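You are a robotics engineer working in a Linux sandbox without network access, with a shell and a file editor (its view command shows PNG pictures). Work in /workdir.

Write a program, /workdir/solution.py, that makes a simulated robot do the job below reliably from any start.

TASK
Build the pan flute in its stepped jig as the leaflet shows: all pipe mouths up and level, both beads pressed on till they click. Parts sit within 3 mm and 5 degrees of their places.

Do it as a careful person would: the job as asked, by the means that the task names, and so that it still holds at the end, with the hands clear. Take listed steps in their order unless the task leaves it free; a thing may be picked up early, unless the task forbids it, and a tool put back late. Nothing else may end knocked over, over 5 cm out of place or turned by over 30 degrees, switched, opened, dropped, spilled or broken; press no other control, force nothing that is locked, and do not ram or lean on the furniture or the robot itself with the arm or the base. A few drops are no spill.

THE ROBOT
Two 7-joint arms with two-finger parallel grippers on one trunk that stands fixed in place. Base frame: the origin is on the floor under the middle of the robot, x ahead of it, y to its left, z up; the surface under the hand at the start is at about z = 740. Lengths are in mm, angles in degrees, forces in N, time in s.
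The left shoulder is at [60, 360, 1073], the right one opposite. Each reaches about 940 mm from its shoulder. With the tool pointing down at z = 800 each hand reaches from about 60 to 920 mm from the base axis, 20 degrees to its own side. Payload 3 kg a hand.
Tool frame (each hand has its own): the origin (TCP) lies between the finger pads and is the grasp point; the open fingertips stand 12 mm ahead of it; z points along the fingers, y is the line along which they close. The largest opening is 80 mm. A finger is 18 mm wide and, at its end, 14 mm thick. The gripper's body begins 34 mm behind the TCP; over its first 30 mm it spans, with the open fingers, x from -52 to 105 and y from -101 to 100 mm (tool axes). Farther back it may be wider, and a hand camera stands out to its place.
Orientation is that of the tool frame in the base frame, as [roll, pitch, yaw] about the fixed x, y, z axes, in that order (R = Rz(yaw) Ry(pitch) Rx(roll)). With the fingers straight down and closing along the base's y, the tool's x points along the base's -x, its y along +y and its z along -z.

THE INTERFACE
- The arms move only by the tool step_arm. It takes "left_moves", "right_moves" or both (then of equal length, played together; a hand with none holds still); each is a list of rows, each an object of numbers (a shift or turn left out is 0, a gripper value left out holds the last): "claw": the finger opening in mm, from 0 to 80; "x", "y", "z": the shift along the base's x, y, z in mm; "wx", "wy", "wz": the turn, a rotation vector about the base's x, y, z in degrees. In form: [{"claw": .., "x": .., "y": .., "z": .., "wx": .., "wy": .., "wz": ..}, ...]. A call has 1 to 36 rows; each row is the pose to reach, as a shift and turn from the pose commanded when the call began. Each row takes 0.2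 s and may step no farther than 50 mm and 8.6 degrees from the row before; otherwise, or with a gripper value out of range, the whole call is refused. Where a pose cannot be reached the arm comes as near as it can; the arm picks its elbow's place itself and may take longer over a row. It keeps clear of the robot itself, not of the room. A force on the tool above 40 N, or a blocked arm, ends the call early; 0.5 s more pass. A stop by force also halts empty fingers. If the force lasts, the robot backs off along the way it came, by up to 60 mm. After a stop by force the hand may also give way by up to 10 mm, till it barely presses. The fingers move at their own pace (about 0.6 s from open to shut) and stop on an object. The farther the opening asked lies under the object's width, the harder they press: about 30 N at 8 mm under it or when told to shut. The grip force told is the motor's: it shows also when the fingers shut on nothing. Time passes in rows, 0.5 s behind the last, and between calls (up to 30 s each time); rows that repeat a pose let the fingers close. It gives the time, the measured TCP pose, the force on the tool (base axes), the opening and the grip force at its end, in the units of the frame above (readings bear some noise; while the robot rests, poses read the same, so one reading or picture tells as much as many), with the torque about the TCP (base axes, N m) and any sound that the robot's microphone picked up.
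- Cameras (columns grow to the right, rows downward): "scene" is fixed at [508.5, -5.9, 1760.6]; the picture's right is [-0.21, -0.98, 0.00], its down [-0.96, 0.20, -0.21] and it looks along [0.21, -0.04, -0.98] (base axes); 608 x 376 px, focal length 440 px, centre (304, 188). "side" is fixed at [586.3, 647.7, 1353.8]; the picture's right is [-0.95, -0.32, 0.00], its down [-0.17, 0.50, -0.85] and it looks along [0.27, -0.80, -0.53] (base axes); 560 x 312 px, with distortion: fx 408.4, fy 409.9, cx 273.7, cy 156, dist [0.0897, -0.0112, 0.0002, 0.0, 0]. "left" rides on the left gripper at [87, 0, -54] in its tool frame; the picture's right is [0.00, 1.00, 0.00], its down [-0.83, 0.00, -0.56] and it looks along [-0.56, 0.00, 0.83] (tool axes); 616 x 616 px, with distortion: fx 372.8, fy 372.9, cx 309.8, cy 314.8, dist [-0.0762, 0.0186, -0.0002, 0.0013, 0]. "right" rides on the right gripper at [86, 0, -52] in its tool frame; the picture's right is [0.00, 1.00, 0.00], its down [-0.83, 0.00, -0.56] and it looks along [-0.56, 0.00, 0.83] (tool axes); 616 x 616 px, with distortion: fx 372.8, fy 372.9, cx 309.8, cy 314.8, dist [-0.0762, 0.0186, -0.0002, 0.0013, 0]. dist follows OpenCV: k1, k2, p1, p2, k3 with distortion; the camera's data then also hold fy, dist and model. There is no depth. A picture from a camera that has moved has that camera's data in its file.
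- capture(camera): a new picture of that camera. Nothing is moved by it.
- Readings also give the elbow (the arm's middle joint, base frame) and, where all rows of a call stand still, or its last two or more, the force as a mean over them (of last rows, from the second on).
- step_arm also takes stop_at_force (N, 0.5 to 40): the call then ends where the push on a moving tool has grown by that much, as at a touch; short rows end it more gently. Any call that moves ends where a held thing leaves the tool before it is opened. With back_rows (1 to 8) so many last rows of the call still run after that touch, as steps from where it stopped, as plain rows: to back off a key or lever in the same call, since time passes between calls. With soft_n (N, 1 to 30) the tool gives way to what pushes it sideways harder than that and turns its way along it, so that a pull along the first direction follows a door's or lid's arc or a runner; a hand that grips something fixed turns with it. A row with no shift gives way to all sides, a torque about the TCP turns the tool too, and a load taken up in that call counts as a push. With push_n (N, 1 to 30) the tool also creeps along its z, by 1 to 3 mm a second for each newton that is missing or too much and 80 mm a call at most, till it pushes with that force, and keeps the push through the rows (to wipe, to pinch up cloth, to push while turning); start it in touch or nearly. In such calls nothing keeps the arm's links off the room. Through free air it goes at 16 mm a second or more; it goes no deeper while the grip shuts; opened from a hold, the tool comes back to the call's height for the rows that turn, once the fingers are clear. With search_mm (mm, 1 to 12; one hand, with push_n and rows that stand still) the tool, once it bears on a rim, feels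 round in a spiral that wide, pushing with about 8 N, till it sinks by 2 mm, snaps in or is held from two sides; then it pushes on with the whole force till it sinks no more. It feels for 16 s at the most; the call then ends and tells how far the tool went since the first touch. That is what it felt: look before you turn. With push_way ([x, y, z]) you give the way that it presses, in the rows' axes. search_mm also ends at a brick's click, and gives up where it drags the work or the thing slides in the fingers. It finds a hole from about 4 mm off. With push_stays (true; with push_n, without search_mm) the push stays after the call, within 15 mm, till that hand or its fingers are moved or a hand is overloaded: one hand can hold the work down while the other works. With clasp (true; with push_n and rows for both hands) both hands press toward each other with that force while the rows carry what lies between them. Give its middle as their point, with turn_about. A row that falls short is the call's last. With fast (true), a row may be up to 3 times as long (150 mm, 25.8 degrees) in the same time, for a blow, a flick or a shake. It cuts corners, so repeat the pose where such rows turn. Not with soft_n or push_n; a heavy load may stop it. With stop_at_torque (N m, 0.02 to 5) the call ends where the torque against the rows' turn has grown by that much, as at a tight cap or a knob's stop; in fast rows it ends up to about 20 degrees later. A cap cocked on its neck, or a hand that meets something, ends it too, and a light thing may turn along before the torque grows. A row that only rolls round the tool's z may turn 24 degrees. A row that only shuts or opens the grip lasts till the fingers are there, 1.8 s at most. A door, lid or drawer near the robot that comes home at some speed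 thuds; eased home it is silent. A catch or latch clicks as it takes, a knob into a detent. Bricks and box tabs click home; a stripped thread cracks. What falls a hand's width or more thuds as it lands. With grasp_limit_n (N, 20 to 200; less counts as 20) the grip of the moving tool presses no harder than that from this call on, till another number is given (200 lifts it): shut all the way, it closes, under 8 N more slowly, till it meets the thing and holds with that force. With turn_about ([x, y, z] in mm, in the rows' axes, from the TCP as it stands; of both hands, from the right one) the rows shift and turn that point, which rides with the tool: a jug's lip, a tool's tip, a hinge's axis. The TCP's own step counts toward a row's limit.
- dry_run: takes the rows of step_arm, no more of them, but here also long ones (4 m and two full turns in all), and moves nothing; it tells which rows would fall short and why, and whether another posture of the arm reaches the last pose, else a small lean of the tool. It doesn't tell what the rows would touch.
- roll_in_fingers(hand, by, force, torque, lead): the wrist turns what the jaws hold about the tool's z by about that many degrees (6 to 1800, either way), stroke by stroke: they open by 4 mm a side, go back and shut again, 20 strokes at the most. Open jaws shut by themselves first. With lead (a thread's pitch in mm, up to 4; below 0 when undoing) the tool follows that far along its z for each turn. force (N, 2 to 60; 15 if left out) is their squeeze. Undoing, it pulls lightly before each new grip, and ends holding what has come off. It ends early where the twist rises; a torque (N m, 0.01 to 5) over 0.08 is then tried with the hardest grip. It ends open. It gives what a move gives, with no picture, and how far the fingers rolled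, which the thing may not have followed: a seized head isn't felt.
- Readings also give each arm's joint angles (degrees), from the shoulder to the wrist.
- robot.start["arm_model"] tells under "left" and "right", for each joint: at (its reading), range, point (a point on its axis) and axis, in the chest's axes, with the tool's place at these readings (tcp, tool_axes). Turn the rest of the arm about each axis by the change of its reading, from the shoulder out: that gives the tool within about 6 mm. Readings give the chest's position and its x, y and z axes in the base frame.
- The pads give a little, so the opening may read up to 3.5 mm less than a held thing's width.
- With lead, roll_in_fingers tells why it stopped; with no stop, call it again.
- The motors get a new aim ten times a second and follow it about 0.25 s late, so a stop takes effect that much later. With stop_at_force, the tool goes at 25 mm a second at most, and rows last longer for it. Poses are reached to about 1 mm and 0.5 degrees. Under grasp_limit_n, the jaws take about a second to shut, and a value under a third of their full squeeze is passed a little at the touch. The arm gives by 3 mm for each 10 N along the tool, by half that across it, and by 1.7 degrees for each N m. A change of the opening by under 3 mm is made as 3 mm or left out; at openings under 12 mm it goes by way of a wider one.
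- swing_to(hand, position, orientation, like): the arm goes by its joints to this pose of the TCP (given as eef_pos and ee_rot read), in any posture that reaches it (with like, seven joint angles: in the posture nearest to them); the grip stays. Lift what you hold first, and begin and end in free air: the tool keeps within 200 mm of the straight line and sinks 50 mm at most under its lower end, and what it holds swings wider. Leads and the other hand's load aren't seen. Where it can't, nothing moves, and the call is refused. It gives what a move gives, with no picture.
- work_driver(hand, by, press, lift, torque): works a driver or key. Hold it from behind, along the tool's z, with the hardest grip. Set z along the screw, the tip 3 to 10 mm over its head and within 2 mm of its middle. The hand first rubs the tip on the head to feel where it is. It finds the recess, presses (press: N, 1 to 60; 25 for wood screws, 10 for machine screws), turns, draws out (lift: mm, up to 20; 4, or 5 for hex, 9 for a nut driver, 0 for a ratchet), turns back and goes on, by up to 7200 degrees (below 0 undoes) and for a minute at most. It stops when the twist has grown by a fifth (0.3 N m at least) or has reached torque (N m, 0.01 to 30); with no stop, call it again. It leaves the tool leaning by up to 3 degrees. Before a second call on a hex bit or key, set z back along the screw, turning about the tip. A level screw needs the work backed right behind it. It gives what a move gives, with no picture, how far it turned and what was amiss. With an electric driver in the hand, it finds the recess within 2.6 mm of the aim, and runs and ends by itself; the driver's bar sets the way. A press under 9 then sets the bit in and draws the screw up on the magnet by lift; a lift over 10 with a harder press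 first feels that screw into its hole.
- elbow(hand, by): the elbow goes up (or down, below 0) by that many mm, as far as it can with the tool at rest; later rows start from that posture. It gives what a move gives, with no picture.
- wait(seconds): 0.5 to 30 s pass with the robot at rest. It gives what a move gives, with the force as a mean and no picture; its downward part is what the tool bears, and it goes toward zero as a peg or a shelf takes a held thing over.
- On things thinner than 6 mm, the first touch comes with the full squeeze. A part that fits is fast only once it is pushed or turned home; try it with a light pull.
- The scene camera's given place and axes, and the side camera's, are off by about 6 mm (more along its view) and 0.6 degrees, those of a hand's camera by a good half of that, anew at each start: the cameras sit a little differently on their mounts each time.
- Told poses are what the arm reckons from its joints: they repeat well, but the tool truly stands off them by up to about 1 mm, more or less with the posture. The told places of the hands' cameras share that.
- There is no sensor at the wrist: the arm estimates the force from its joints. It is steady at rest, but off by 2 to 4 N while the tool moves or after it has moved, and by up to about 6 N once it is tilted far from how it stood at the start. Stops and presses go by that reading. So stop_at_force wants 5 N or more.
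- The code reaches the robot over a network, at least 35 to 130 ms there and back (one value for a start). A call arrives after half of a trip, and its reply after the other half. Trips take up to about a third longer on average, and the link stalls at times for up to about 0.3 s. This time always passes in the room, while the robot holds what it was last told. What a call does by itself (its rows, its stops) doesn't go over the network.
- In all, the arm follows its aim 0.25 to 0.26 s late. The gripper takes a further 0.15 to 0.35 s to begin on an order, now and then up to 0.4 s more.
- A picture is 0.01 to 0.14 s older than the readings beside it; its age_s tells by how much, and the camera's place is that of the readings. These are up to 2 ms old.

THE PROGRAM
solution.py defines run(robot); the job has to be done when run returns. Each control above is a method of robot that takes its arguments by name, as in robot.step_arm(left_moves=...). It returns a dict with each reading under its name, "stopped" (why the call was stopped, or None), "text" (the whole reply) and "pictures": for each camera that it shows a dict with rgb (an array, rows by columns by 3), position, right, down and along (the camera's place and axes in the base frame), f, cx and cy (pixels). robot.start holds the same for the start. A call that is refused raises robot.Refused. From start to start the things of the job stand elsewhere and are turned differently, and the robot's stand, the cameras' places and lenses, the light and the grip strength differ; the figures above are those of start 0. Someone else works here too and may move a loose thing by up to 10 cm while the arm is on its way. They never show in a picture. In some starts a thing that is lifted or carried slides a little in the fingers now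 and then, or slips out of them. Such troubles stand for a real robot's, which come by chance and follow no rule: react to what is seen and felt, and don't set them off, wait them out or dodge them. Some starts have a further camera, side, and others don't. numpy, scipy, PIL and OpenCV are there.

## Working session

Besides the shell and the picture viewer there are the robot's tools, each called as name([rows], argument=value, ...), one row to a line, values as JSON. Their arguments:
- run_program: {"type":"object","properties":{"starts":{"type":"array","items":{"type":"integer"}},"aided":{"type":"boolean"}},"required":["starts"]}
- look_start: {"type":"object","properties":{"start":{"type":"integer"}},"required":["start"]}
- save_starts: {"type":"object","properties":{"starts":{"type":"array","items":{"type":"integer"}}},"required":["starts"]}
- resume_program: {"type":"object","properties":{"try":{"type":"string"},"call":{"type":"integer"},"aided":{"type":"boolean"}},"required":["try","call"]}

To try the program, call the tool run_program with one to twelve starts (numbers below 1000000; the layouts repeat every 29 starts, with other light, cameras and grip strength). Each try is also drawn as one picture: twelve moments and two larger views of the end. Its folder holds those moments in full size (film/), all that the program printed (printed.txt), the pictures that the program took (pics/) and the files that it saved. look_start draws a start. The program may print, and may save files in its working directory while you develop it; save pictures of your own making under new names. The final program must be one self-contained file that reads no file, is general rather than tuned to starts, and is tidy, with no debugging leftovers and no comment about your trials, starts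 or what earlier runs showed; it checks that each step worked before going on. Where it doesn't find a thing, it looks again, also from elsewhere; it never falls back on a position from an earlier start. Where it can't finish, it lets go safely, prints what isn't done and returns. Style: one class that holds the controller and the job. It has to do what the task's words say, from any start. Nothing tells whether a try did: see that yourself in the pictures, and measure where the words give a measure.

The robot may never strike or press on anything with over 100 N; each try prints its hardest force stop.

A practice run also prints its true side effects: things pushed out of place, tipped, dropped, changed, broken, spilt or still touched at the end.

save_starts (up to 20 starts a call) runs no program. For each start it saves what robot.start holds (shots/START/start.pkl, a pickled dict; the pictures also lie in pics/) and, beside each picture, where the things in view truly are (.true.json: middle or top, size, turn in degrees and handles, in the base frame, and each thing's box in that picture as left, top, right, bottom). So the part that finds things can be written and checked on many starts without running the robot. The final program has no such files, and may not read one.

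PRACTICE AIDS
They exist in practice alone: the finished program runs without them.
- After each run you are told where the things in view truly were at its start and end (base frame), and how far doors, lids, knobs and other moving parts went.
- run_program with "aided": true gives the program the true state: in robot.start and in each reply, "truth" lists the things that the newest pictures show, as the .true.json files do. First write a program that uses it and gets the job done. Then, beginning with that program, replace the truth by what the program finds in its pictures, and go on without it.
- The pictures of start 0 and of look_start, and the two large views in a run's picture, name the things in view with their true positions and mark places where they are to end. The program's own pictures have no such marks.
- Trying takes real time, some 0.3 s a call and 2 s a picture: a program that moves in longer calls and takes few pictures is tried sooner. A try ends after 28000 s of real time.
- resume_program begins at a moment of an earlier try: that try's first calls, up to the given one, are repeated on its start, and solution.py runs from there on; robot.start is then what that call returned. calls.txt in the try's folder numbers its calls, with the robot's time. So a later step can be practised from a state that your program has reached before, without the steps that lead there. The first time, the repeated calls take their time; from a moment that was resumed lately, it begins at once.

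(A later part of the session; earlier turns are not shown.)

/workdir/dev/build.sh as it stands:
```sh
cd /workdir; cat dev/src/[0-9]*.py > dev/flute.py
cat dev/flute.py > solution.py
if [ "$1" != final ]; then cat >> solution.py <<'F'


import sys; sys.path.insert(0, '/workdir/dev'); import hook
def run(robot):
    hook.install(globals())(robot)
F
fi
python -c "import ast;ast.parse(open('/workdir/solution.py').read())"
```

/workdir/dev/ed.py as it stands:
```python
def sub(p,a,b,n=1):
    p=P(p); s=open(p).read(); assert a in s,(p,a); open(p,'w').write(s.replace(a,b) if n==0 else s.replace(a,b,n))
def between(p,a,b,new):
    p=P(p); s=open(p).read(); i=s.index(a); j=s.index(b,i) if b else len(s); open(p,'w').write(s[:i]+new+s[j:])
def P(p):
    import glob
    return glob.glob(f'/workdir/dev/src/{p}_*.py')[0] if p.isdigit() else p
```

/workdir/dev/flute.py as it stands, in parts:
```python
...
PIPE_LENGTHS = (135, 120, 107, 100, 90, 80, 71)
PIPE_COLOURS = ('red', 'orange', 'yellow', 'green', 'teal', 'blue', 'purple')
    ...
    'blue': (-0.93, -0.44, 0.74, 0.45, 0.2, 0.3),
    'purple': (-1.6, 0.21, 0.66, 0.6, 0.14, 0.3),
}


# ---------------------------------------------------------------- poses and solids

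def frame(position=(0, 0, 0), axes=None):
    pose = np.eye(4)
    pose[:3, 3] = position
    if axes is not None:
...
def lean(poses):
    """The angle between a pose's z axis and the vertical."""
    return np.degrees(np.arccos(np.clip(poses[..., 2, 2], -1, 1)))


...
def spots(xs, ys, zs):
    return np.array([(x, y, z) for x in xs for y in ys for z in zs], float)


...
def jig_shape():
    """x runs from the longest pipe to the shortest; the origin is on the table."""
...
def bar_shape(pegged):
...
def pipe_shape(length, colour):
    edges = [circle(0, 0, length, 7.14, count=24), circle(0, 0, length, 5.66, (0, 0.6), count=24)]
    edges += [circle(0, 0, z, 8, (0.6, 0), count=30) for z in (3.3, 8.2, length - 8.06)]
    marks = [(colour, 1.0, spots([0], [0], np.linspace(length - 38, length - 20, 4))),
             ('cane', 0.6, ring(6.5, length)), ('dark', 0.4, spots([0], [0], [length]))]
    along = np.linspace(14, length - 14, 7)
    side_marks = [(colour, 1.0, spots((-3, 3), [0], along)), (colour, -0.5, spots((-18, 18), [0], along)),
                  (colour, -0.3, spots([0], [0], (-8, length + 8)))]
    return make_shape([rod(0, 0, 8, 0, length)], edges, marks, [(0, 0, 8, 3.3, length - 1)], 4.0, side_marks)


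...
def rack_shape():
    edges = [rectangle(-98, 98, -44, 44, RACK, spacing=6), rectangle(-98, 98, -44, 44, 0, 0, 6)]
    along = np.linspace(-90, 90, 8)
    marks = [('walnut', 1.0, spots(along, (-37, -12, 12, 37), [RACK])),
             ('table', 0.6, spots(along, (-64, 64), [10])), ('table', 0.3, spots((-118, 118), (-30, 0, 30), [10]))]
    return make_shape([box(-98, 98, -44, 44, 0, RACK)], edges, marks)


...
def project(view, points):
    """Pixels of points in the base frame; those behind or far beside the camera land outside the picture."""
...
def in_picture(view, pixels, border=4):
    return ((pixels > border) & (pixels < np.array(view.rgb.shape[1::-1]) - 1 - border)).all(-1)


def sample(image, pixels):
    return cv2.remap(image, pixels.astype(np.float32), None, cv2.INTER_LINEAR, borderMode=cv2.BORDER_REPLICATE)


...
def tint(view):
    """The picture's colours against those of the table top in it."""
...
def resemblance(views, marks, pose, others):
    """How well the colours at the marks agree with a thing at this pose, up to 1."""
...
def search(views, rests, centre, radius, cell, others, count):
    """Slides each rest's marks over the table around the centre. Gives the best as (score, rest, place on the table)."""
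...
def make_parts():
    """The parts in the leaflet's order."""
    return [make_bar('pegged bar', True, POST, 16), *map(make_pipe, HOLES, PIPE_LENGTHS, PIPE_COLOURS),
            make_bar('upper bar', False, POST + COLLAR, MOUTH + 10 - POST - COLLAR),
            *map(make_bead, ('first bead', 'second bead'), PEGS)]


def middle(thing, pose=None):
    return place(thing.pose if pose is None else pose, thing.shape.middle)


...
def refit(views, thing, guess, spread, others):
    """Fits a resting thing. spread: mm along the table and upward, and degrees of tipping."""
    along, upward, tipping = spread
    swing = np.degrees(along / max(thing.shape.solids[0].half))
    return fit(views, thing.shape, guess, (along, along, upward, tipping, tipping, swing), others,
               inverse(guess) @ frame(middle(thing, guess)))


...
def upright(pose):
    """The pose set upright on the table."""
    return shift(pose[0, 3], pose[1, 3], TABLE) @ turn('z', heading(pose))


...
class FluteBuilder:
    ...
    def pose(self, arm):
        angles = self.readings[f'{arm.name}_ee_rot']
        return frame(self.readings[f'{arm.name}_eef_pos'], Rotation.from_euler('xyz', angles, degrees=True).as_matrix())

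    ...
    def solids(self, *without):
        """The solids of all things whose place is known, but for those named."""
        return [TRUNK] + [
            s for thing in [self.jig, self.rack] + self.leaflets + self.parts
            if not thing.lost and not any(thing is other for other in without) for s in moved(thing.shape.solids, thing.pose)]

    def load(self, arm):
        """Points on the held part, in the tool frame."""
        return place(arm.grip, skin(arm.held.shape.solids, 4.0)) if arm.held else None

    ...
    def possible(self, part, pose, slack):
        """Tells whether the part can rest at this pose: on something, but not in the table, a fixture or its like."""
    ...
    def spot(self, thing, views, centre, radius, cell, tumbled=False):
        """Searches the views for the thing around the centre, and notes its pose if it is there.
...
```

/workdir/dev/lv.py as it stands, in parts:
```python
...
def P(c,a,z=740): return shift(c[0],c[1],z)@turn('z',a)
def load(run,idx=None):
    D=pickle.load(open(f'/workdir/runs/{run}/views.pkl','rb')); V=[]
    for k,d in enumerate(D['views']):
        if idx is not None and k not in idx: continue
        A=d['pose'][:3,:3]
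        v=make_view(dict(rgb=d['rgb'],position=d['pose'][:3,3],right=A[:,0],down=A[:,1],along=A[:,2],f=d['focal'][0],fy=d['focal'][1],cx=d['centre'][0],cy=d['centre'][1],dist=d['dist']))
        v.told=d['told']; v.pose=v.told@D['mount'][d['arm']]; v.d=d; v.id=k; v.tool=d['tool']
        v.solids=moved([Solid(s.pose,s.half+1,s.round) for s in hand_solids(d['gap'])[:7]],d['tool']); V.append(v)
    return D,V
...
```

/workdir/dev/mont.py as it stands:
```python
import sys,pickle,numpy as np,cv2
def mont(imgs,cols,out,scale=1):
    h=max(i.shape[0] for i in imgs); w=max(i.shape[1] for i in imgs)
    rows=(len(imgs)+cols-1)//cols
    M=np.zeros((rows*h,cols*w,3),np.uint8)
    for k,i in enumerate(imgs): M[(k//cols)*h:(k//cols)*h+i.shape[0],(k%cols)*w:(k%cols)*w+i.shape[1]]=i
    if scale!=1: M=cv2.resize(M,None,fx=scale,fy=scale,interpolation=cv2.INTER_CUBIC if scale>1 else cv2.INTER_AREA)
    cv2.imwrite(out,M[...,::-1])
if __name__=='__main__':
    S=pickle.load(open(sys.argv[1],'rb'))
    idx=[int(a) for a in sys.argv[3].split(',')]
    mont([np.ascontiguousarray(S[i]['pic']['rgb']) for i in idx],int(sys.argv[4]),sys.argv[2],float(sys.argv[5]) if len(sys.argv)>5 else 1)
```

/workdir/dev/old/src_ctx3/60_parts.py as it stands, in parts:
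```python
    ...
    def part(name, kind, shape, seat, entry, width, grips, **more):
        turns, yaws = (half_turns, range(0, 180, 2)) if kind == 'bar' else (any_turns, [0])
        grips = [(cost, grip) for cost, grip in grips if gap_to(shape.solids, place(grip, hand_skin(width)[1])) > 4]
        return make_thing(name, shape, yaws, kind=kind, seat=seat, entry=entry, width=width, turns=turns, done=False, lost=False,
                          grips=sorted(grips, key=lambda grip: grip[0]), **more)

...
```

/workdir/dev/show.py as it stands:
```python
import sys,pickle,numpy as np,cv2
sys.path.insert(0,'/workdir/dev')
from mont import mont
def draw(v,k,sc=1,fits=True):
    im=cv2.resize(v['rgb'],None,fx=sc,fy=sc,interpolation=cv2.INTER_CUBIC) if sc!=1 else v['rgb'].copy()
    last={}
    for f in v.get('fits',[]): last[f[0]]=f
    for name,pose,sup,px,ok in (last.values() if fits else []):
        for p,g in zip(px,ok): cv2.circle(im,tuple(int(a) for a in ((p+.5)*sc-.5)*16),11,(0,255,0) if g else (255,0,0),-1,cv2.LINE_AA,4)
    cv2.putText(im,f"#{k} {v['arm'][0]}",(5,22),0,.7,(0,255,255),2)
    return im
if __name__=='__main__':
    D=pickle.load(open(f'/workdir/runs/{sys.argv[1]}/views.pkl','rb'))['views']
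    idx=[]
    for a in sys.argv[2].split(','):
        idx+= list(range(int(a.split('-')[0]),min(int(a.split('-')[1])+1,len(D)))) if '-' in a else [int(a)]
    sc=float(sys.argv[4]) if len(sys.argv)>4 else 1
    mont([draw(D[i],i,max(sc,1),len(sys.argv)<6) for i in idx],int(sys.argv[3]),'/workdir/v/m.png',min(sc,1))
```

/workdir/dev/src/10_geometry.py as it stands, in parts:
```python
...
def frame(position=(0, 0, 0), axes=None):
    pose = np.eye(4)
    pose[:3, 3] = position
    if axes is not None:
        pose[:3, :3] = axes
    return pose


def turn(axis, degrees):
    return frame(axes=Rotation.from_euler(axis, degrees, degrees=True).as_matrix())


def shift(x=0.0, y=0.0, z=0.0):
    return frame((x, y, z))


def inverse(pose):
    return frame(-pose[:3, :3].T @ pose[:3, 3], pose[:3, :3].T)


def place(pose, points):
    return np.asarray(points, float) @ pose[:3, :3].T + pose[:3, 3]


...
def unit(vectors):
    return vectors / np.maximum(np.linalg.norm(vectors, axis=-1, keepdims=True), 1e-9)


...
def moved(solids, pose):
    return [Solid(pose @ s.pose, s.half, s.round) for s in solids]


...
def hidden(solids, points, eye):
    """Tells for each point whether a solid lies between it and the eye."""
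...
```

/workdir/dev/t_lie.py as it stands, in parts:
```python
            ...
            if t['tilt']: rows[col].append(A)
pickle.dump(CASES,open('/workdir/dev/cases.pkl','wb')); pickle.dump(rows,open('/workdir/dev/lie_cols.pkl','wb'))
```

```bash
cd /workdir; python dev/t_lie.py | sort -k2,2 -s
```

```text
201 blue 90 66 med [-0.16 -0.46  0.69] p10 [-0.42 -0.47  0.64] p90 [-0.04 -0.42  0.71] model [-0.93 -0.44  0.74] like 0.49
209 blue 0 0 med [-0.83 -0.19  0.49] p10 [-1.26 -0.34 -0.08] p90 [ 0.06 -0.04  0.64] model [-0.93 -0.44  0.74] like 0.48
210 blue 0 0 med [-0.83 -0.31  0.67] p10 [-1.2  -0.44 -0.1 ] p90 [ 0.08 -0.04  0.79] model [-0.93 -0.44  0.74] like 0.56
216 blue 90 297 med [-0.27 -0.46  0.68] p10 [-0.64 -0.5   0.62] p90 [ 0.01 -0.41  0.72] model [-0.93 -0.44  0.74] like 0.56
223 blue 77 57 med [-0.25 -0.45  0.65] p10 [-0.58 -0.48  0.6 ] p90 [ 0.03 -0.39  0.69] model [-0.93 -0.44  0.74] like 0.54
201 green 90 33 med [-0.46 -0.55  0.  ] p10 [-0.94 -0.58 -0.07] p90 [-0.28 -0.37  0.05] model [-1.09 -0.6  -0.19] like 0.29
205 green 0 0 med [-0.79 -0.5  -0.13] p10 [-1.08 -0.56 -0.16] p90 [ 0.14 -0.08 -0.06] model [-1.09 -0.6  -0.19] like 0.56
209 green 0 0 med [-0.87 -0.48 -0.16] p10 [-1.38 -0.57 -0.27] p90 [ 0.09 -0.06 -0.08] model [-1.09 -0.6  -0.19] like 0.55
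210 green 0 0 med [-0.9  -0.53 -0.12] p10 [-1.53 -0.59 -0.18] p90 [-0.25 -0.07 -0.07] model [-1.09 -0.6  -0.19] like 0.56
216 green 90 9 med [-0.78 -0.55 -0.01] p10 [-1.17 -0.6  -0.11] p90 [-0.42 -0.08  0.17] model [-1.09 -0.6  -0.19] like 0.36
223 green 90 333 med [-0.39 -0.4   0.08] p10 [-0.85 -0.56 -0.1 ] p90 [ 0.01 -0.02  0.62] model [-1.09 -0.6  -0.19] like 0.20
201 orange 82 264 med [ 0.03  0.18 -0.06] p10 [-0.26  0.12 -0.14] p90 [0.15 0.28 0.  ] model [-0.47  0.37 -0.25] like 0.21
210 orange 90 150 med [ 0.02  0.12 -0.07] p10 [-0.65  0.03 -0.15] p90 [0.25 0.28 0.03] model [-0.47  0.37 -0.25] like 0.23
216 orange 90 57 med [-0.01  0.21 -0.08] p10 [-0.74  0.11 -0.21] p90 [0.2  0.38 0.03] model [-0.47  0.37 -0.25] like 0.26
223 orange 90 279 med [-0.11  0.25 -0.08] p10 [-0.83  0.17 -0.19] p90 [ 0.11  0.35 -0.02] model [-0.47  0.37 -0.25] like 0.30
201 purple 0 0 med [-0.89  0.1   0.14] p10 [-1.81 -0.08 -0.1 ] p90 [-0.07  0.23  0.63] model [-1.6   0.21  0.66] like 0.41
205 purple 90 165 med [-0.57  0.05  0.66] p10 [-1.2  -0.01  0.56] p90 [-0.31  0.14  0.71] model [-1.6   0.21  0.66] like 0.39
209 purple 90 255 med [-0.37  0.01  0.61] p10 [-1.   -0.05  0.55] p90 [-0.13  0.14  0.67] model [-1.6   0.21  0.66] like 0.32
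210 purple 0 0 med [-1.17  0.11  0.28] p10 [-1.82 -0.09 -0.12] p90 [-0.03  0.27  0.83] model [-1.6   0.21  0.66] like 0.45
216 purple 90 66 med [-0.16 -0.    0.67] p10 [-0.64 -0.07  0.55] p90 [0.01 0.08 0.72] model [-1.6   0.21  0.66] like 0.21
223 purple 105 180 med [-0.33  0.03  0.65] p10 [-0.82 -0.05  0.57] p90 [0.02 0.11 0.71] model [-1.6   0.21  0.66] like 0.29
201 red 90 96 med [-0.27  0.49  0.25] p10 [-0.87  0.33  0.2 ] p90 [-0.03  0.64  0.29] model [-0.9   0.82  0.07] like 0.22
205 red 0 0 med [-0.91  0.81  0.06] p10 [-1.44 -0.06 -0.08] p90 [0.04 0.94 0.14] model [-0.9   0.82  0.07] like 0.60
209 red 0 0 med [-1.22  0.84  0.04] p10 [-1.49  0.01 -0.1 ] p90 [-0.13  0.96  0.08] model [-0.9   0.82  0.07] like 0.53
210 red 90 129 med [-0.35  0.57  0.22] p10 [-0.67  0.45  0.13] p90 [-0.2   0.65  0.26] model [-0.9   0.82  0.07] like 0.30
216 red 0 0 med [-1.21  0.85  0.06] p10 [-1.68  0.02 -0.09] p90 [-0.49  0.97  0.15] model [-0.9   0.82  0.07] like 0.52
223 red 90 276 med [-0.31  0.46  0.21] p10 [-0.91  0.31  0.1 ] p90 [-0.07  0.69  0.27] model [-0.9   0.82  0.07] like 0.31
201 teal 90 96 med [-0.84 -0.64  0.24] p10 [-1.39 -0.68  0.17] p90 [-0.37 -0.57  0.27] model [-0.77 -0.77  0.21] like 0.68
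205 teal 0 0 med [-0.53 -0.58  0.16] p10 [-1.03 -0.72 -0.06] p90 [ 0.15 -0.06  0.23] model [-0.77 -0.77  0.21] like 0.55
209 teal 0 0 med [-0.79 -0.68  0.17] p10 [-1.4  -0.77 -0.05] p90 [ 0.1  -0.06  0.21] model [-0.77 -0.77  0.21] like 0.57
210 teal 0 0 med [-0.67 -0.56  0.2 ] p10 [-0.9  -0.76 -0.07] p90 [ 0.03 -0.06  0.25] model [-0.77 -0.77  0.21] like 0.57
216 teal 90 180 med [-0.19 -0.73  0.3 ] p10 [-0.54 -0.77  0.27] p90 [ 0.01 -0.63  0.31] model [-0.77 -0.77  0.21] like 0.52
223 teal 90 9 med [-0.24 -0.64  0.28] p10 [-0.87 -0.73  0.23] p90 [ 0.58 -0.24  0.32] model [-0.77 -0.77  0.21] like 0.44
201 yellow 90 267 med [ 0.08 -0.07 -0.22] p10 [-0.4  -0.13 -0.31] p90 [ 0.26  0.06 -0.07] model [-0.31  0.01 -0.42] like 0.24
205 yellow 90 153 med [ 0.21 -0.1  -0.14] p10 [-0.15 -0.15 -0.29] p90 [ 0.39 -0.   -0.03] model [-0.31  0.01 -0.42] like 0.15
209 yellow 0 0 med [-0.24  0.02 -0.37] p10 [-0.72 -0.04 -0.45] p90 [ 0.05  0.08 -0.13] model [-0.31  0.01 -0.42] like 0.62
210 yellow 90 282 med [ 0.16 -0.1  -0.2 ] p10 [-0.43 -0.14 -0.3 ] p90 [ 0.31  0.   -0.13] model [-0.31  0.01 -0.42] like 0.21
216 yellow 0 0 med [-0.27  0.01 -0.41] p10 [-0.79 -0.04 -0.52] p90 [-0.02  0.05 -0.16] model [-0.31  0.01 -0.42] like 0.66
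223 yellow 90 99 med [ 0.11 -0.09 -0.23] p10 [-0.54 -0.17 -0.29] p90 [ 0.38  0.01 -0.1 ] model [-0.31  0.01 -0.42] like 0.22
```

```bash
cd /workdir; python - <<'E'
import sys; sys.path.insert(0,'dev')
from ed import *
sub('00',"""    'purple': (-1.6, 0.21, 0.66, 0.6, 0.14, 0.3),
""","""    'purple': (-1.6, 0.21, 0.66, 0.6, 0.14, 0.3),
    'lit red': (-0.4, 0.54, 0.22, 0.45, 0.18, 0.09),
    'lit orange': (-0.12, 0.23, -0.09, 0.4, 0.1, 0.08),
    'lit yellow': (0.05, -0.08, -0.23, 0.4, 0.07, 0.09),
    'lit green': (-0.65, -0.54, -0.03, 0.45, 0.14, 0.09),
    'lit teal': (-0.45, -0.68, 0.27, 0.5, 0.14, 0.08),
    'lit blue': (-0.35, -0.45, 0.68, 0.45, 0.12, 0.12),
    'lit purple': (-0.55, 0.05, 0.65, 0.5, 0.11, 0.12),
""")
sub('20',"""    along = np.linspace(14, length - 14, 7)
    side_marks = [(colour, 1.0, spots((-3, 3), [0], along)), (colour, -0.5, spots((-18, 18), [0], along)),
                  (colour, -0.3, spots([0], [0], (-8, length + 8)))]""","""    along, lit = np.linspace(14, length - 14, 7), f'lit {colour}'
    side_marks = [(lit, 1.0, spots((-3, 3), [0], along)), (lit, -0.5, spots((-18, 18), [0], along)),
                  (lit, -0.3, spots([0], [0], (-8, length + 8)))]""")
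E
sh dev/build.sh
cat > dev/t_drop.py <<'E'
import sys,re,time; sys.path.insert(0,'/workdir/dev')
from lv import *; from ck import ck
import flute
def cases(run):
    """after each drop: the part, ids of its two views"""
    L=open(f'/workdir/runs/{run}/log.txt').read().split('\n'); out=[]; cur=None
    for l in L:
        m=re.search(r'\] pick (.*?) namespace',l)
        if m: cur=[m.group(1),[],False]; out.append(cur)
        if cur and 'claw=40' in l: cur[2]=True
        m=re.search(r'look #(\d+)',l)
        if m and cur and cur[2] and len(cur[1])<2: cur[1].append(int(m.group(1)))
    return [(a,b) for a,b,c in out if c and len(b)==2]
def truth_of(part,V):
    for v in V[::-1]:
        for t in v.d['truth'] or []:
            if 'size' in t and (part.kind=='pipe' and 'pipe' in t['name'] and t['size'][2]==2*part.shape.middle[2] or part.kind=='bar' and part.name.split()[0] in t['name']): return [t]
        if part.kind=='bead':
            b=[t for t in v.d['truth'] or [] if 'bead' in t['name']]
            if len(b)==2: return b
    return []
if __name__=='__main__':
  for run in sys.argv[1:]:
    b=ck(sorted(glob.glob(f'/workdir/runs/{run}/ck_*'))[-1].split('runs/')[1]); P={p.name:p for p in b.parts}
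    for name,ids in cases(run):
        D,V=load(run,ids); part=P[name]
        for p in b.parts:
            if not p.lost: p.pose=V[0].d['things'][p.name]
        part.pose=V[0].d['things'][name]; part.lost=True
        if 'pipe' in name or 'upper' in name or 'bead' in name:
            if b.parts[0].lost: b.parts[0].lost=False; b.parts[0].pose=V[0].d['things']['pegged bar']
            t0=time.time(); ok=b.spot(part,V,upright(part.pose)[:3,3],240,3.0,True)
            T=truth_of(part,V)
            err=min([np.linalg.norm(middle(part)-t['centre']) for t in T],default=-1)
            print(run[-3:],name,ids,'found' if ok else 'NONE ',*((middle(part).round(),'lean',round(lean(part.pose)),'err %.1f'%err,'BAD' if err>5 else '') if ok else ()),'| true',[(t['centre'],t['tilt']) for t in T],'%.1fs'%(time.time()-t0),flush=True)
E
export OMP_NUM_THREADS=1 OPENBLAS_NUM_THREADS=1
python dev/t_drop.py 021_start205 021_start209 021_start210 > /tmp/o1 2>&1 & python dev/t_drop.py 021_start216 021_start223 021_start201 > /tmp/o2 2>&1; wait; cat /tmp/o1 /tmp/o2 | sed 's/\.0//g'
```

```text
205 yellow pipe [26, 27] NONE  | true [([600, -3, 748], 90)] 3.5s
205 purple pipe [34, 35] found [733.  10. 748.] lean 91 err 1.9  | true [([732, 8, 748], 90)] 3.1s
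205 first bead [39, 40] found [726. -27. 762.] lean 90 err 1.5  | true [([658, -77, 749], 0), ([726, -28, 761], 90)] 1.5s
205 second bead [44, 45] found [726. -29. 761.] lean 94 err 1.5  | true [([168, -80, 55], 90), ([726, -28, 761], 90)] 2.5s
205 upper bar [49, 50] found [ 900. -206.  748.] lean 0 err 1.7  | true [([900, -204, 747], 0)] 4.3s
209 red pipe [20, 21] found [763. 108. 807.] lean 0 err 1.4  | true [([763, 107, 808], 0)] 3.4s
209 orange pipe [25, 26] found [660.  96. 799.] lean 0 err 0.9  | true [([661, 96, 800], 0)] 3.1s
209 yellow pipe [30, 31] found [740.  13. 805.] lean 0 err 1.5  | true [([740, 13, 806], 0)] 3s
209 blue pipe [38, 39] found [674.  79. 781.] lean 179 err 1.2  | true [([674, 78, 780], 0)] 2.7s
209 purple pipe [43, 44] found [885. 118. 747.] lean 89 err 0.6  | true [([885, 118, 748], 90)] 3.1s
209 second bead [49, 50] NONE  | true [([72, -82, 14], 90), ([652, 30, 749], 0)] 1.8s
209 upper bar [54, 55] found [ 702. -240.  748.] lean 1 err 0.8  | true [([702, -240, 747], 180)] 4.3s
210 red pipe [15, 16] found [630.  -3. 820.] lean 0 err 0.6  | true [([630, -3, 820], 0)] 3.3s
210 orange pipe [20, 21] NONE  | true [([513, 178, 748], 90)] 3.8s
210 yellow pipe [25, 26] found [615. -83. 750.] lean 92 err 2.3  | true [([616, -83, 748], 90)] 3.6s
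210 green pipe [30, 31] NONE  | true [([720, 109, 826], 0)] 3.3s
210 second bead [38, 39] found [381. 192. 753.] lean 130 err 3.3  | true [([379, 193, 750], 129), ([657, -91, 749], 0)] 2.5s
210 upper bar [48, 49] found [476. -45. 746.] lean 0 err 1.2  | true [([476, -45, 747], 0)] 4.4s
216 red pipe [15, 16] found [850.  10. 806.] lean 0 err 1.6  | true [([850, 10, 808], 0)] 3.5s
216 orange pipe [20, 21] NONE  | true [([923, 26, 748], 90)] 3.8s
216 green pipe [26, 27] NONE  | true [([788, 15, 748], 90)] 3.5s
216 teal pipe [31, 32] found [687. -84. 749.] lean 89 err 1.2  | true [([687, -84, 748], 90)] 3.7s
216 blue pipe [36, 37] found [712. -85. 749.] lean 90 err 1  | true [([712, -85, 748], 90)] 3.3s
216 purple pipe [41, 42] found [770.  43. 784.] lean 89 err 0.6  | true [([770, 43, 784], 90)] 2.6s
216 first bead [46, 47] found [734. -30. 749.] lean 1 err 0.3  | true [([734, -30, 749], 0), ([604, -372, 749], 0)] 2.5s
216 second bead [51, 52] found [ 697. -306.  752.] lean 3 err 2.9  | true [([734, -30, 749], 0), ([696, -306, 749], 0)] 2.4s
216 upper bar [56, 57] found [ 937. -213.  748.] lean 2 err 1.5  | true [([937, -212, 747], 0)] 4.6s
223 red pipe [20, 21] found [848.  36. 748.] lean 90 err 1.8  | true [([849, 37, 748], 90)] 3.6s
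223 orange pipe [25, 26] found [684. 100. 800.] lean 1 err 1.3  | true [([685, 101, 800], 1)] 3.3s
223 yellow pipe [30, 31] NONE  | true [([664, -38, 748], 90)] 3.7s
223 green pipe [35, 36] NONE  | true [([670, 137, 748], 90)] 3.3s
223 teal pipe [40, 41] found [ 651. -102.  748.] lean 92 err 1.4  | true [([652, -102, 748], 90)] 3.3s
223 blue pipe [45, 46] found [687.  94. 763.] lean 115 err 6.2 BAD | true [([689, 95, 757], 75)] 3.2s
223 purple pipe [50, 51] found [647. 129. 757.] lean 106 err 1.5  | true [([648, 130, 757], 105)] 3.2s
223 upper bar [57, 58] found [603. -89. 758.] lean 8 err 1.5  | true [([603, -90, 759], 172)] 4.5s
201 red pipe [110, 111] found [ 637. -187.  754.] lean 98 err 6 BAD | true [([637, -187, 748], 90)] 3.4s
201 orange pipe [115, 116] NONE  | true [([738, -137, 812], 0)] 3.1s
201 yellow pipe [120, 121] found [ 670. -192.  752.] lean 88 err 4.3  | true [([669, -190, 748], 90)] 3.2s
201 green pipe [125, 126] found [691. -55. 792.] lean 180 err 2  | true [([691, -55, 790], 0)] 2.6s
201 teal pipe [130, 131] found [ 724. -205.  775.] lean 129 err 6.5 BAD | true [([725, -205, 768], 78)] 3.1s
201 blue pipe [135, 136] found [ 857. -115.  747.] lean 90 err 1.6  | true [([857, -114, 748], 90)] 2.9s
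201 purple pipe [140, 141] found [759. -49. 776.] lean 2 err 0.6  | true [([759, -48, 776], 0)] 2.2s
201 first bead [145, 146] found [ 710. -101.  749.] lean 3 err 0.6  | true [([852, -161, 749], 0), ([710, -101, 749], 0)] 3s
201 upper bar [151, 152] found [ 688. -254.  753.] lean 3 err 0.5  | true [([688, -254, 753], 170)] 4.3s
```

```bash
cd /workdir; cat > dev/t_drop1.py <<'E'
from t_drop import *
def one(run,name,ids,radius=240,cell=3.0,centre=None):
    b=ck(sorted(glob.glob(f'/workdir/runs/{run}/ck_*'))[-1].split('runs/')[1]); P={p.name:p for p in b.parts}
    D,V=load(run,ids); part=P[name]
    for p in b.parts:
        if not p.lost: p.pose=V[0].d['things'][p.name]
    for n,_ in cases(run):
        P[n].lost=True
        if n==name: break
    part.pose=V[0].d['things'][name]; b.parts[0].lost=False; b.parts[0].pose=V[0].d['things']['pegged bar']
    T=truth_of(part,V); print(run,name,[(t['centre'],t['tilt']) for t in T]); others=b.solids(part)
    for score,rest,ground in search(V,part.rests,upright(part.pose)[:3,3] if centre is None else centre,radius,cell,others,8):
        for alike in [np.eye(4)]+part.alike[:1]:
            g=ground@rest.pose@alike; ok=b.possible(part,g,8+cell); s=''
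            if ok:
                f=refit(V,part,g,(cell,2.5,3),others); col=resemblance(V,rest.marks,f.pose@inverse(rest.pose@alike),others)
                s=f'-> {middle(part,f.pose).round()} lean {lean(f.pose):.0f} n {f.count} sup {f.support:.2f} col {col:.2f} poss {b.possible(part,f.pose,4+cell/2)}'
            if ok or alike is part.alike[0]: print(f'  {score:.2f}',middle(part,g).round(),round(lean(g)),s)
if __name__=='__main__':
  for a in sys.argv[1:]:
    r,n,i=a.split(':'); one('021_start'+r,n+' pipe',[int(i),int(i)+1])
E
export OMP_NUM_THREADS=1 OPENBLAS_NUM_THREADS=1
python dev/t_drop1.py 205:yellow:26 210:orange:20 216:orange:20 216:green:26 223:yellow:30 223:green:35 2>&1 | sed 's/\. / /g'
python - <<'E'
import sys; sys.path.insert(0,'/workdir/dev')
from show import *
ims=[]
for r,i in (('205',26),('210',20),('216',20),('216',26),('223',30),('223',35)):
    D=pickle.load(open(f'/workdir/runs/021_start{r}/views.pkl','rb'))['views']
    ims+=[draw(D[k],k,1,False) for k in (i,i+1)]
mont(ims,4,'/workdir/v/m.png',0.65)
E
```

```text
021_start205 yellow pipe [([600.0, -3.0, 748.0], 90)]
  0.53 [603  -3 755.] 82 -> [601  -3 752.] lean 87 n 297 sup 0.50 col 0.55 poss True
  0.53 [603  -3 755.] 98 -> [602  -3 752.] lean 94 n 229 sup 0.52 col 0.55 poss True
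  0.52 [597  -3 748.] 90 -> [601  -2 749.] lean 92 n 274 sup 0.55 col 0.48 poss True
  0.52 [597  -3 748.] 90 -> [601  -2 749.] lean 90 n 229 sup 0.52 col 0.49 poss True
  0.47 [603   0 762.] 74 -> [603  -4 758.] lean 77 n 275 sup 0.48 col 0.47 poss True
  0.47 [603   0 762.] 106 -> [600  -4 759.] lean 103 n 240 sup 0.48 col 0.47 poss True
  0.41 [603  -6 769.] 66 -> [598  -5 766.] lean 60 n 302 sup 0.40 col 0.38 poss False
  0.41 [603  -6 769.] 114 -> [601  -4 763.] lean 107 n 237 sup 0.43 col 0.43 poss True
  0.40 [618 -12 787.] 38 -> [616 -13 787.] lean 38 n 307 sup 0.29 col 0.33 poss True
  0.40 [618 -12 787.] 142 -> [619 -13 783.] lean 141 n 226 sup 0.34 col 0.36 poss True
  0.39 [609  -9 782.] 48 -> [606 -10 781.] lean 57 n 310 sup 0.36 col 0.36 poss True
  0.39 [609  -9 782.] 132 -> [609 -10 781.] lean 132 n 232 sup 0.36 col 0.37 poss True
  0.39 [621 -15 792.] 26 -> [619 -15 792.] lean 23 n 304 sup 0.34 col 0.29 poss True
  0.39 [621 -15 792.] 154 -> [619 -15 792.] lean 157 n 215 sup 0.44 col 0.29 poss True
  0.39 [663  93 794.] 180 
021_start210 orange pipe [([513.0, 178.0, 748.0], 90)]
  0.49 [513 173 748.] 90 -> [512 177 750.] lean 91 n 272 sup 0.56 col 0.37 poss True
  0.49 [513 173 748.] 90 -> [514 177 750.] lean 91 n 245 sup 0.61 col 0.37 poss True
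  0.48 [507 173 764.] 74 -> [511 172 765.] lean 85 n 289 sup 0.54 col 0.47 poss False
  0.48 [507 173 764.] 106 -> [507 173 766.] lean 95 n 235 sup 0.50 col 0.42 poss False
  0.44 [513 170 756.] 82 -> [519 175 751.] lean 88 n 254 sup 0.51 col 0.33 poss True
  0.44 [513 170 756.] 98 -> [516 176 751.] lean 91 n 262 sup 0.54 col 0.36 poss True
  0.43 [516 170 772.] 66 -> [513 170 770.] lean 72 n 319 sup 0.42 col 0.40 poss True
  0.43 [516 170 772.] 114 -> [512 171 768.] lean 111 n 243 sup 0.49 col 0.41 poss True
  0.39 [513 167 783.] 90 
  0.39 [507 170 779.] 57 -> [504 172 780.] lean 56 n 316 sup 0.36 col 0.30 poss True
  0.39 [507 170 779.] 123 -> [504 173 781.] lean 128 n 235 sup 0.46 col 0.29 poss True
  0.37 [498 170 786.] 48 -> [496 170 785.] lean 49 n 316 sup 0.36 col 0.32 poss True
  0.37 [498 170 786.] 132 -> [497 170 784.] lean 132 n 233 sup 0.44 col 0.33 poss True
  0.36 [732  41 800.] 180 
021_start216 orange pipe [([923.0, 26.0, 748.0], 90)]
  0.48 [919  20 756.] 82 -> [924  25 754.] lean 84 n 315 sup 0.42 col 0.47 poss True
  0.48 [919  20 756.] 98 -> [918  17 754.] lean 95 n 237 sup 0.36 col 0.35 poss True
  0.48 [925  29 748.] 90 -> [926  30 744.] lean 84 n 246 sup 0.42 col 0.33 poss False
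  0.48 [925  29 748.] 90 -> [923  25 748.] lean 90 n 319 sup 0.56 col 0.37 poss True
  0.47 [709  86 800.] 180 
  0.42 [928  26 764.] 74 -> [926  25 761.] lean 76 n 316 sup 0.33 col 0.40 poss True
  0.42 [928  26 764.] 106 -> [928  28 760.] lean 103 n 231 sup 0.41 col 0.42 poss True
  0.38 [709  83 805.] 0 -> [711  87 798.] lean 2 n 145 sup 0.51 col 0.49 poss False
  0.38 [709  83 805.] 180 -> [711  88 804.] lean 179 n 120 sup 0.40 col 0.27 poss False
  0.38 [922  23 772.] 66 -> [930  24 775.] lean 64 n 316 sup 0.39 col 0.28 poss True
  0.38 [922  23 772.] 114 -> [924  27 773.] lean 111 n 233 sup 0.36 col 0.26 poss True
  0.36 [901 -16 797.] 26 -> [901 -19 799.] lean 21 n 322 sup 0.24 col 0.26 poss True
  0.36 [901 -16 797.] 154 -> [903 -17 800.] lean 161 n 235 sup 0.24 col 0.27 poss True
  0.35 [592 155 779.] 57 -> [591 159 784.] lean 59 n 82 sup 0.19 col 0.11 poss True
  0.35 [592 155 779.] 123 -> [588 157 782.] lean 124 n 58 sup 0.32 col 0.10 poss True
021_start216 green pipe [([788.0, 15.0, 748.0], 90)]
  0.53 [784  13 755.] 82 -> [788  10 756.] lean 84 n 285 sup 0.37 col 0.51 poss True
  0.53 [784  13 755.] 98 -> [785  10 756.] lean 97 n 214 sup 0.39 col 0.51 poss True
  0.51 [790  13 748.] 90 -> [789  14 747.] lean 90 n 186 sup 0.44 col 0.55 poss True
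  0.51 [790  13 748.] 90 -> [789  15 748.] lean 92 n 259 sup 0.53 col 0.55 poss True
  0.48 [784  10 768.] 66 -> [779   5 763.] lean 68 n 239 sup 0.34 col 0.28 poss True
  0.48 [784  10 768.] 114 -> [787   6 767.] lean 113 n 235 sup 0.39 col 0.38 poss True
  0.48 [784  13 761.] 74 -> [781  23 763.] lean 76 n 201 sup 0.34 col -0.04 poss True
  0.48 [784  13 761.] 106 -> [784  23 762.] lean 104 n 137 sup 0.36 col -0.03 poss True
  0.45 [781   7 774.] 57 -> [781   5 772.] lean 57 n 252 sup 0.29 col 0.37 poss True
  0.45 [781   7 774.] 123 -> [784   4 773.] lean 120 n 220 sup 0.36 col 0.35 poss True
  0.44 [775   4 784.] 38 -> [775   3 779.] lean 44 n 281 sup 0.33 col 0.37 poss True
  0.44 [775   4 784.] 142 -> [776  -2 783.] lean 141 n 209 sup 0.31 col 0.27 poss True
  0.40 [763   1 788.] 26 -> [764   6 785.] lean 27 n 287 sup 0.26 col 0.33 poss True
  0.40 [763   1 788.] 154 -> [761   3 790.] lean 154 n 215 sup 0.30 col 0.32 poss True
  0.39 [784  46 790.] 180 
021_start223 yellow pipe [([664.0, -38.0, 748.0], 90)]
  0.56 [663 -43 748.] 90 -> [661 -37 745.] lean 88 n 233 sup 0.57 col 0.44 poss True
  0.56 [663 -43 748.] 90 -> [662 -38 747.] lean 89 n 279 sup 0.63 col 0.46 poss True
  0.55 [666 -37 755.] 82 -> [665 -37 756.] lean 87 n 292 sup 0.49 col 0.54 poss True
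  0.55 [666 -37 755.] 98 -> [664 -34 755.] lean 91 n 234 sup 0.48 col 0.55 poss True
  0.50 [666 -40 762.] 74 -> [662 -38 754.] lean 82 n 306 sup 0.46 col 0.47 poss True
  0.50 [666 -40 762.] 106 -> [668 -43 755.] lean 106 n 226 sup 0.47 col 0.47 poss False
  0.46 [732 197 794.] 180 
  0.46 [666 -40 769.] 66 -> [662 -40 768.] lean 68 n 307 sup 0.41 col 0.36 poss True
  0.46 [666 -40 769.] 114 -> [664 -45 766.] lean 114 n 229 sup 0.42 col 0.36 poss True
  0.46 [672 -52 842.] 180 
  0.43 [660 239 794.] 180 
  0.42 [669 -43 776.] 57 -> [672 -39 769.] lean 62 n 304 sup 0.38 col 0.35 poss True
  0.42 [669 -43 776.] 123 -> [664 -43 771.] lean 124 n 217 sup 0.40 col 0.29 poss True
021_start223 green pipe [([670.0, 137.0, 748.0], 90)]
  0.58 [674 134 748.] 90 -> [666 134 750.] lean 91 n 210 sup 0.44 col 0.54 poss True
  0.58 [674 134 748.] 90 -> [667 133 752.] lean 93 n 249 sup 0.48 col 0.54 poss True
  0.58 [668 137 761.] 74 -> [666 136 761.] lean 75 n 294 sup 0.31 col 0.52 poss True
  0.58 [668 137 761.] 106 -> [666 136 761.] lean 104 n 224 sup 0.35 col 0.52 poss True
  0.56 [671 137 755.] 82 -> [667 134 754.] lean 90 n 278 sup 0.48 col 0.53 poss True
  0.56 [671 137 755.] 98 -> [666 134 752.] lean 94 n 211 sup 0.44 col 0.54 poss True
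  0.53 [674 134 768.] 66 -> [672 135 768.] lean 66 n 299 sup 0.31 col 0.50 poss True
  0.53 [674 134 768.] 114 -> [675 132 766.] lean 114 n 220 sup 0.41 col 0.50 poss True
  0.51 [668 137 774.] 57 -> [668 137 772.] lean 57 n 302 sup 0.31 col 0.46 poss True
  0.51 [668 137 774.] 123 -> [670 136 773.] lean 120 n 219 sup 0.35 col 0.46 poss True
  0.45 [665 137 783.] 90 
  0.45 [662 146 779.] 48 -> [663 143 779.] lean 52 n 299 sup 0.33 col 0.39 poss True
  0.45 [662 146 779.] 132 -> [660 145 778.] lean 127 n 216 sup 0.33 col 0.39 poss True
  0.43 [734 197 790.] 180 
```

View /workdir/v/m.png

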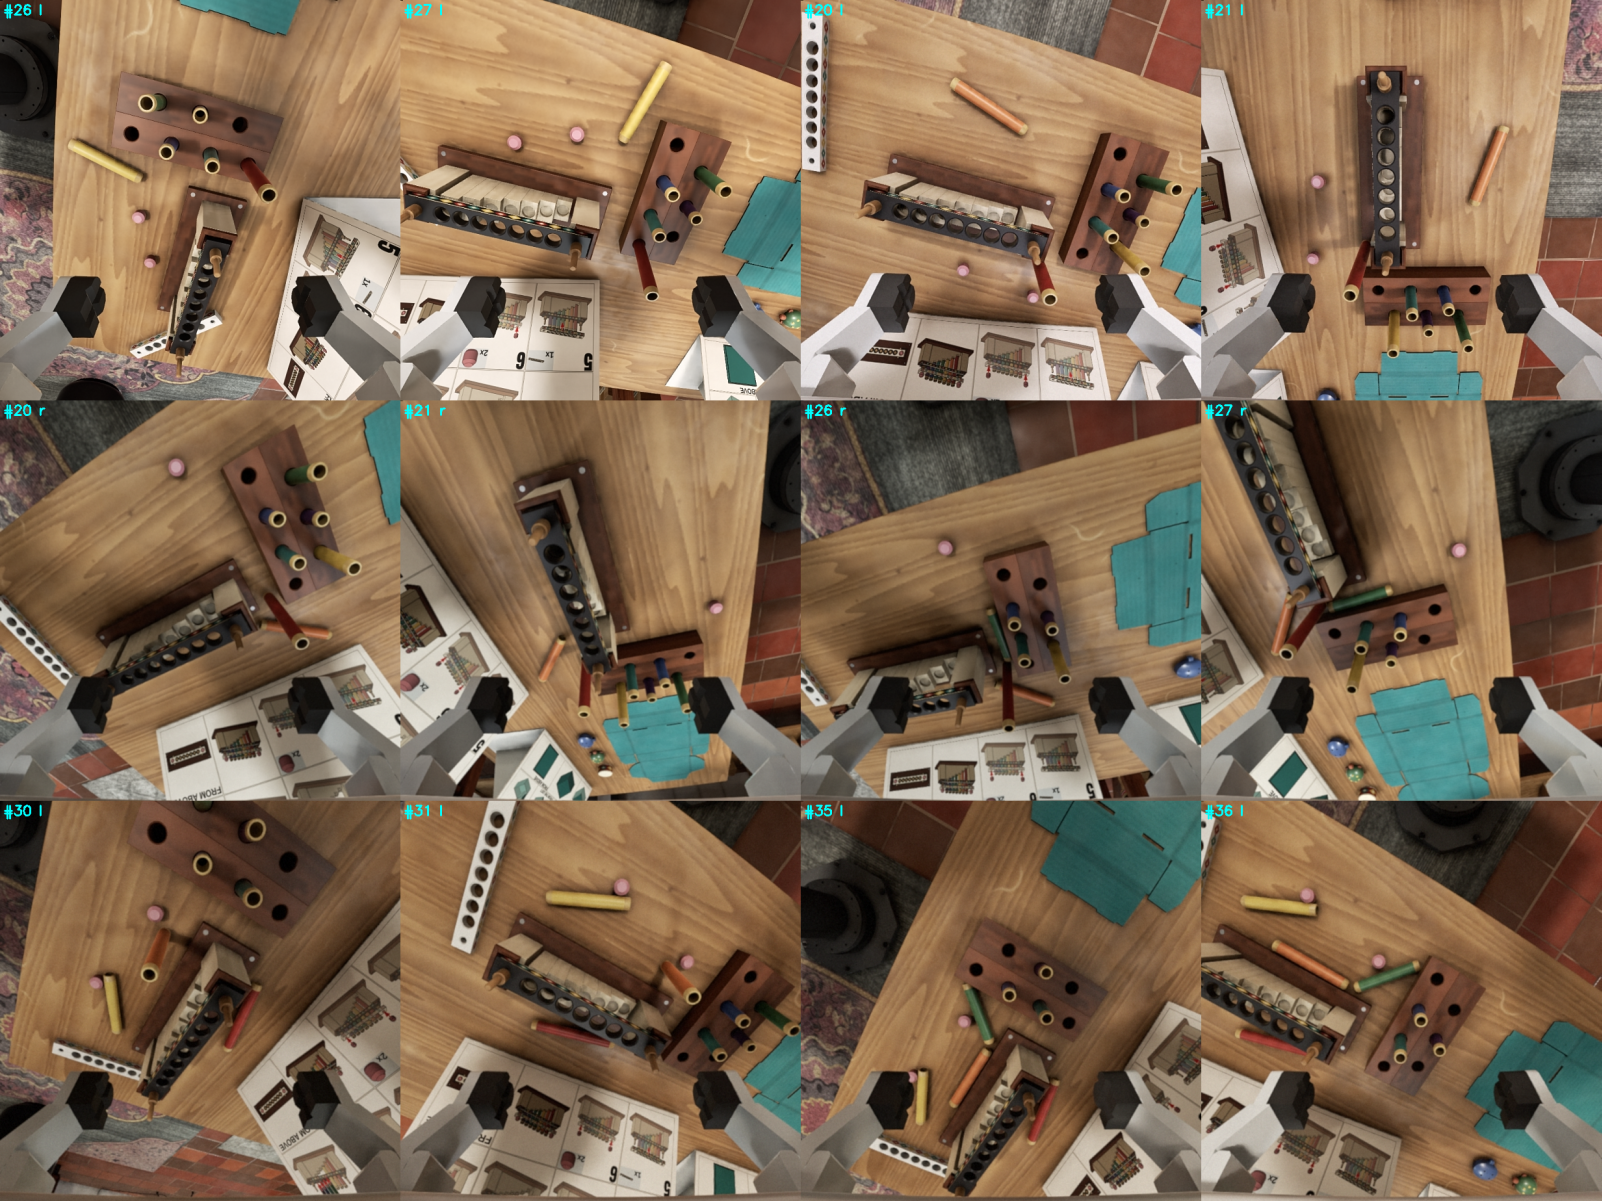

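```bash
cd /workdir; cat > /tmp/a.py <<'E'
import sys; sys.path.insert(0,'/workdir/dev')
from lv import *; from mont import mont
C=pickle.load(open('/workdir/dev/cases.pkl','rb')); ims=[]
for run in ('021_start223','021_start201','021_start210'):
    n=len(pickle.load(open(f'/workdir/runs/{run}/views.pkl','rb'))['views']); D,V=load(run,range(n-6,n))
    for r,col,c,tilt,yaw in C:
        if r!=run or not tilt or col not in('red','yellow','blue','orange'): continue
        L=PIPE_LENGTHS[PIPE_COLOURS.index(col)]; ax=(turn('z',yaw)@turn('y',tilt))[:3,2]
        for s in (1,-1):
            e=c+s*ax*L/2
            cand=[(unit(v.pose[:3,3]-e)@(s*ax),k) for k,v in enumerate(V) if in_picture(v,project(v,e[None]),30)[0] and not hidden(v.solids+moved(jig_shape().solids,D['jig']),e[None],v.pose[:3,3])[0]]
            if not cand: ims.append(np.zeros((192,192,3),np.uint8)); continue
            cs,k=max(cand); u,w=project(V[k],e[None])[0].round().astype(int)
            im=cv2.resize(V[k].rgb[w-24:w+24,u-24:u+24].astype(np.uint8),None,fx=4,fy=4,interpolation=cv2.INTER_CUBIC)
            cv2.putText(im,f'{cs:.2f}',(3,15),0,.5,(0,255,255),1); ims.append(im)
mont(ims,8,'/workdir/v/m.png',1)
E
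python /tmp/a.py
```

```text
(no output)
```

View /workdir/v/m.png

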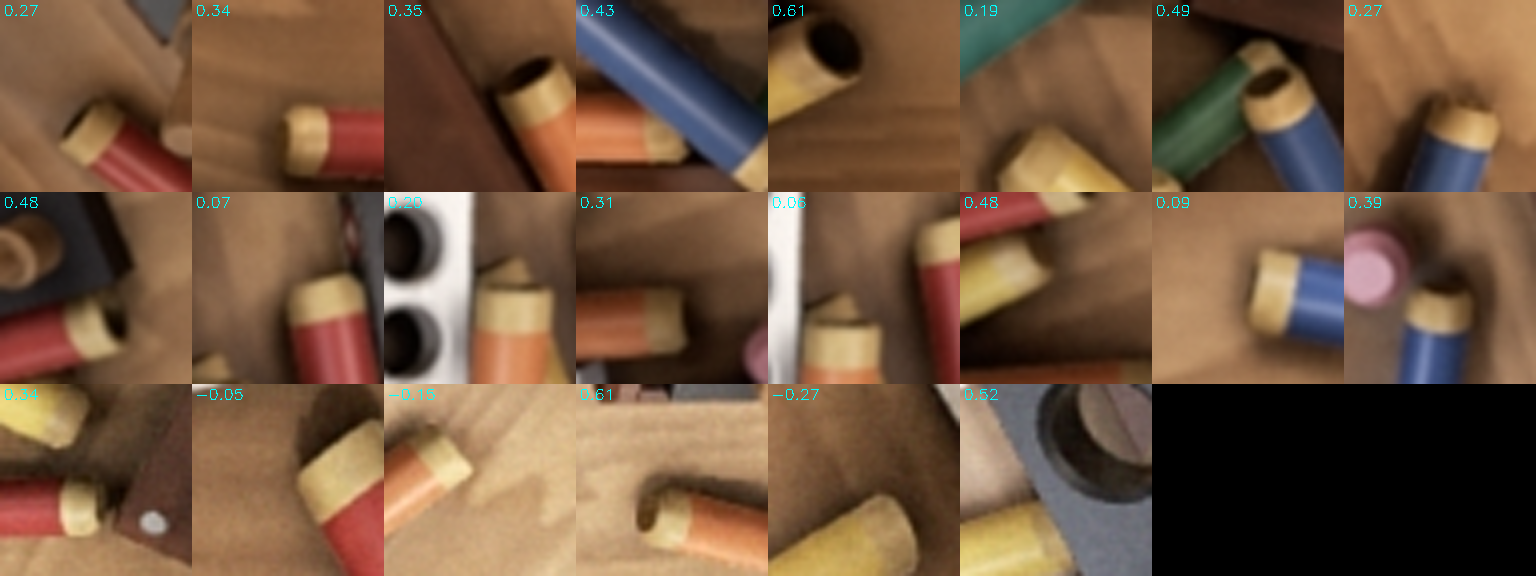

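```bash
cd /workdir; cat > /tmp/a.py <<'E'
import sys; sys.path.insert(0,'/workdir/dev')
from lv import *
P={p.name:p for p in make_parts()}
def ends(v,part,pose,others):
    out=[]
    L=2*part.shape.middle[2]
    for z,s in ((L,1),(0,-1)):
        e=place(pose,(0,0,z)); eye=v.pose[:3,3]; cs=unit(eye-e)@pose[:3,2]*s; px=project(v,e[None])
        ok=cs>0.25 and in_picture(v,px)[0] and not hidden(others+v.solids,e[None],eye)[0]
        out.append((round(cs,2),round(float(sample(tint(v),px[None])[0,0,0]),2)) if ok else None)
    return out
for run in ('018_start104','018_start27','019_start9' if 0 else '016_start9','020_start19','020_start22'):
    try: D,V=load(run)
    except Exception as e: print(run,e); continue
    A=[]
    for v in V:
        for name,pose,sup,px,ok in v.d.get('fits',[]):
            if 'pipe' in name and sup>.55:
                e=ends(v,P[name],pose,[])[0]
                if e: A.append(e)
    A=np.array(A); print(run,len(A),np.percentile(A[:,1],[0,10,50,90,97,100]).round(2),'cos',A[:,0].min())
C=pickle.load(open('/workdir/dev/cases.pkl','rb'))
for run in sorted({c[0] for c in C}):
    n=len(pickle.load(open(f'/workdir/runs/{run}/views.pkl','rb'))['views']); D,V=load(run,range(n-11,n))
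    jig=moved(jig_shape().solids,D['jig'])+moved(rack_shape().solids,V[0].d['things']['rack'])+moved(bar_shape(True).solids,D['jig']@shift(z=92))
    for r,col,c,tilt,yaw in C:
        if r!=run or not tilt: continue
        part=P[col+' pipe']; g=frame(c)@turn('z',yaw)@turn('y',tilt)@frame(-part.shape.middle)
        f=refit(V[-6:],part,g,(1.5,1,2),jig)
        E=[ends(v,part,f.pose,jig) for v in V]
        print(run[-3:],col,tilt,'A',[e[0] for e in E if e[0]][-4:],'B',[e[1] for e in E if e[1]][-4:])
E
python /tmp/a.py | sed 's/np.float64//g; s/((/(/g'
```

```text
018_start104 74 [-2.14 -2.08 -1.66 -1.37 -1.24 -1.08] cos 0.37
018_start27 92 [-2.17 -1.98 -1.82 -1.25 -1.08 -0.96] cos 0.37
016_start9 83 [-2.24 -2.14 -1.86 -1.28 -1.05 -0.63] cos 0.29
020_start19 83 [-2.18 -2.1  -1.66 -1.08 -0.81 -0.4 ] cos 0.32
020_start22 110 [-2.24 -2.13 -1.88 -1.04 -0.79 -0.63] cos 0.25
201 red 90 A [(0.46), -1.7), (0.28), -0.64)] B [(0.26), -0.44)]
201 orange 82 A [(0.4), -0.73)] B []
201 yellow 90 A [(0.28), -1.24)] B [(0.54), -1.01), (0.29), -0.63)]
201 green 90 A [] B [(0.29), -0.36)]
201 teal 90 A [(0.49), -2.49), (0.41), -2.61)] B [(0.29), -0.98)]
201 blue 90 A [] B [(0.5), -0.97), (0.36), -0.94), (0.4), -1.49)]
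205 yellow 90 A [] B [(0.46), -0.67), (0.44), -0.66), (0.29), -0.41), (0.53), -0.77)]
205 purple 90 A [(0.39), -1.28)] B []
209 purple 90 A [(0.4), -1.45), (0.25), -0.67), (0.62), -0.7), (0.4), -0.48)] B []
210 red 90 A [(0.3), -0.95), (0.28), -0.93)] B []
210 orange 90 A [(0.3), -0.3)] B [(0.42), -0.42), (0.61), -0.86), (0.58), -0.17), (0.4), -0.65)]
210 yellow 90 A [] B [(0.35), -0.93), (0.4), -1.94), (0.27), -1.47)]
216 orange 90 A [] B [(0.55), -0.92), (0.55), -0.97), (0.69), -0.95)]
216 green 90 A [] B [(0.27), -0.62), (0.27), -0.65), (0.45), -1.24)]
216 teal 90 A [] B [(0.48), -0.65)]
216 blue 90 A [(0.26), -0.72), (0.26), -0.57), (0.48), -2.0)] B [(0.29), -0.57), (0.29), -0.52), (0.54), -1.19)]
216 purple 90 A [] B [(0.5), -2.21), (0.46), -2.15), (0.32), -1.39), (0.73), -1.6)]
223 red 90 A [] B [(0.36), -0.49)]
223 orange 90 A [(0.31), -1.54)] B [(0.43), -0.19), (0.39), -1.56)]
223 yellow 90 A [(0.3), -0.71), (0.3), -0.7), (0.6), -1.96)] B [(0.25), -0.51)]
223 green 90 A [] B [(0.5), -1.36)]
223 teal 90 A [(0.39), -1.87)] B []
223 blue 77 A [(0.47), -1.59)] B []
223 purple 105 A [] B [(0.36), 0.08), (0.4), -1.0), (0.65), -1.72)]
```

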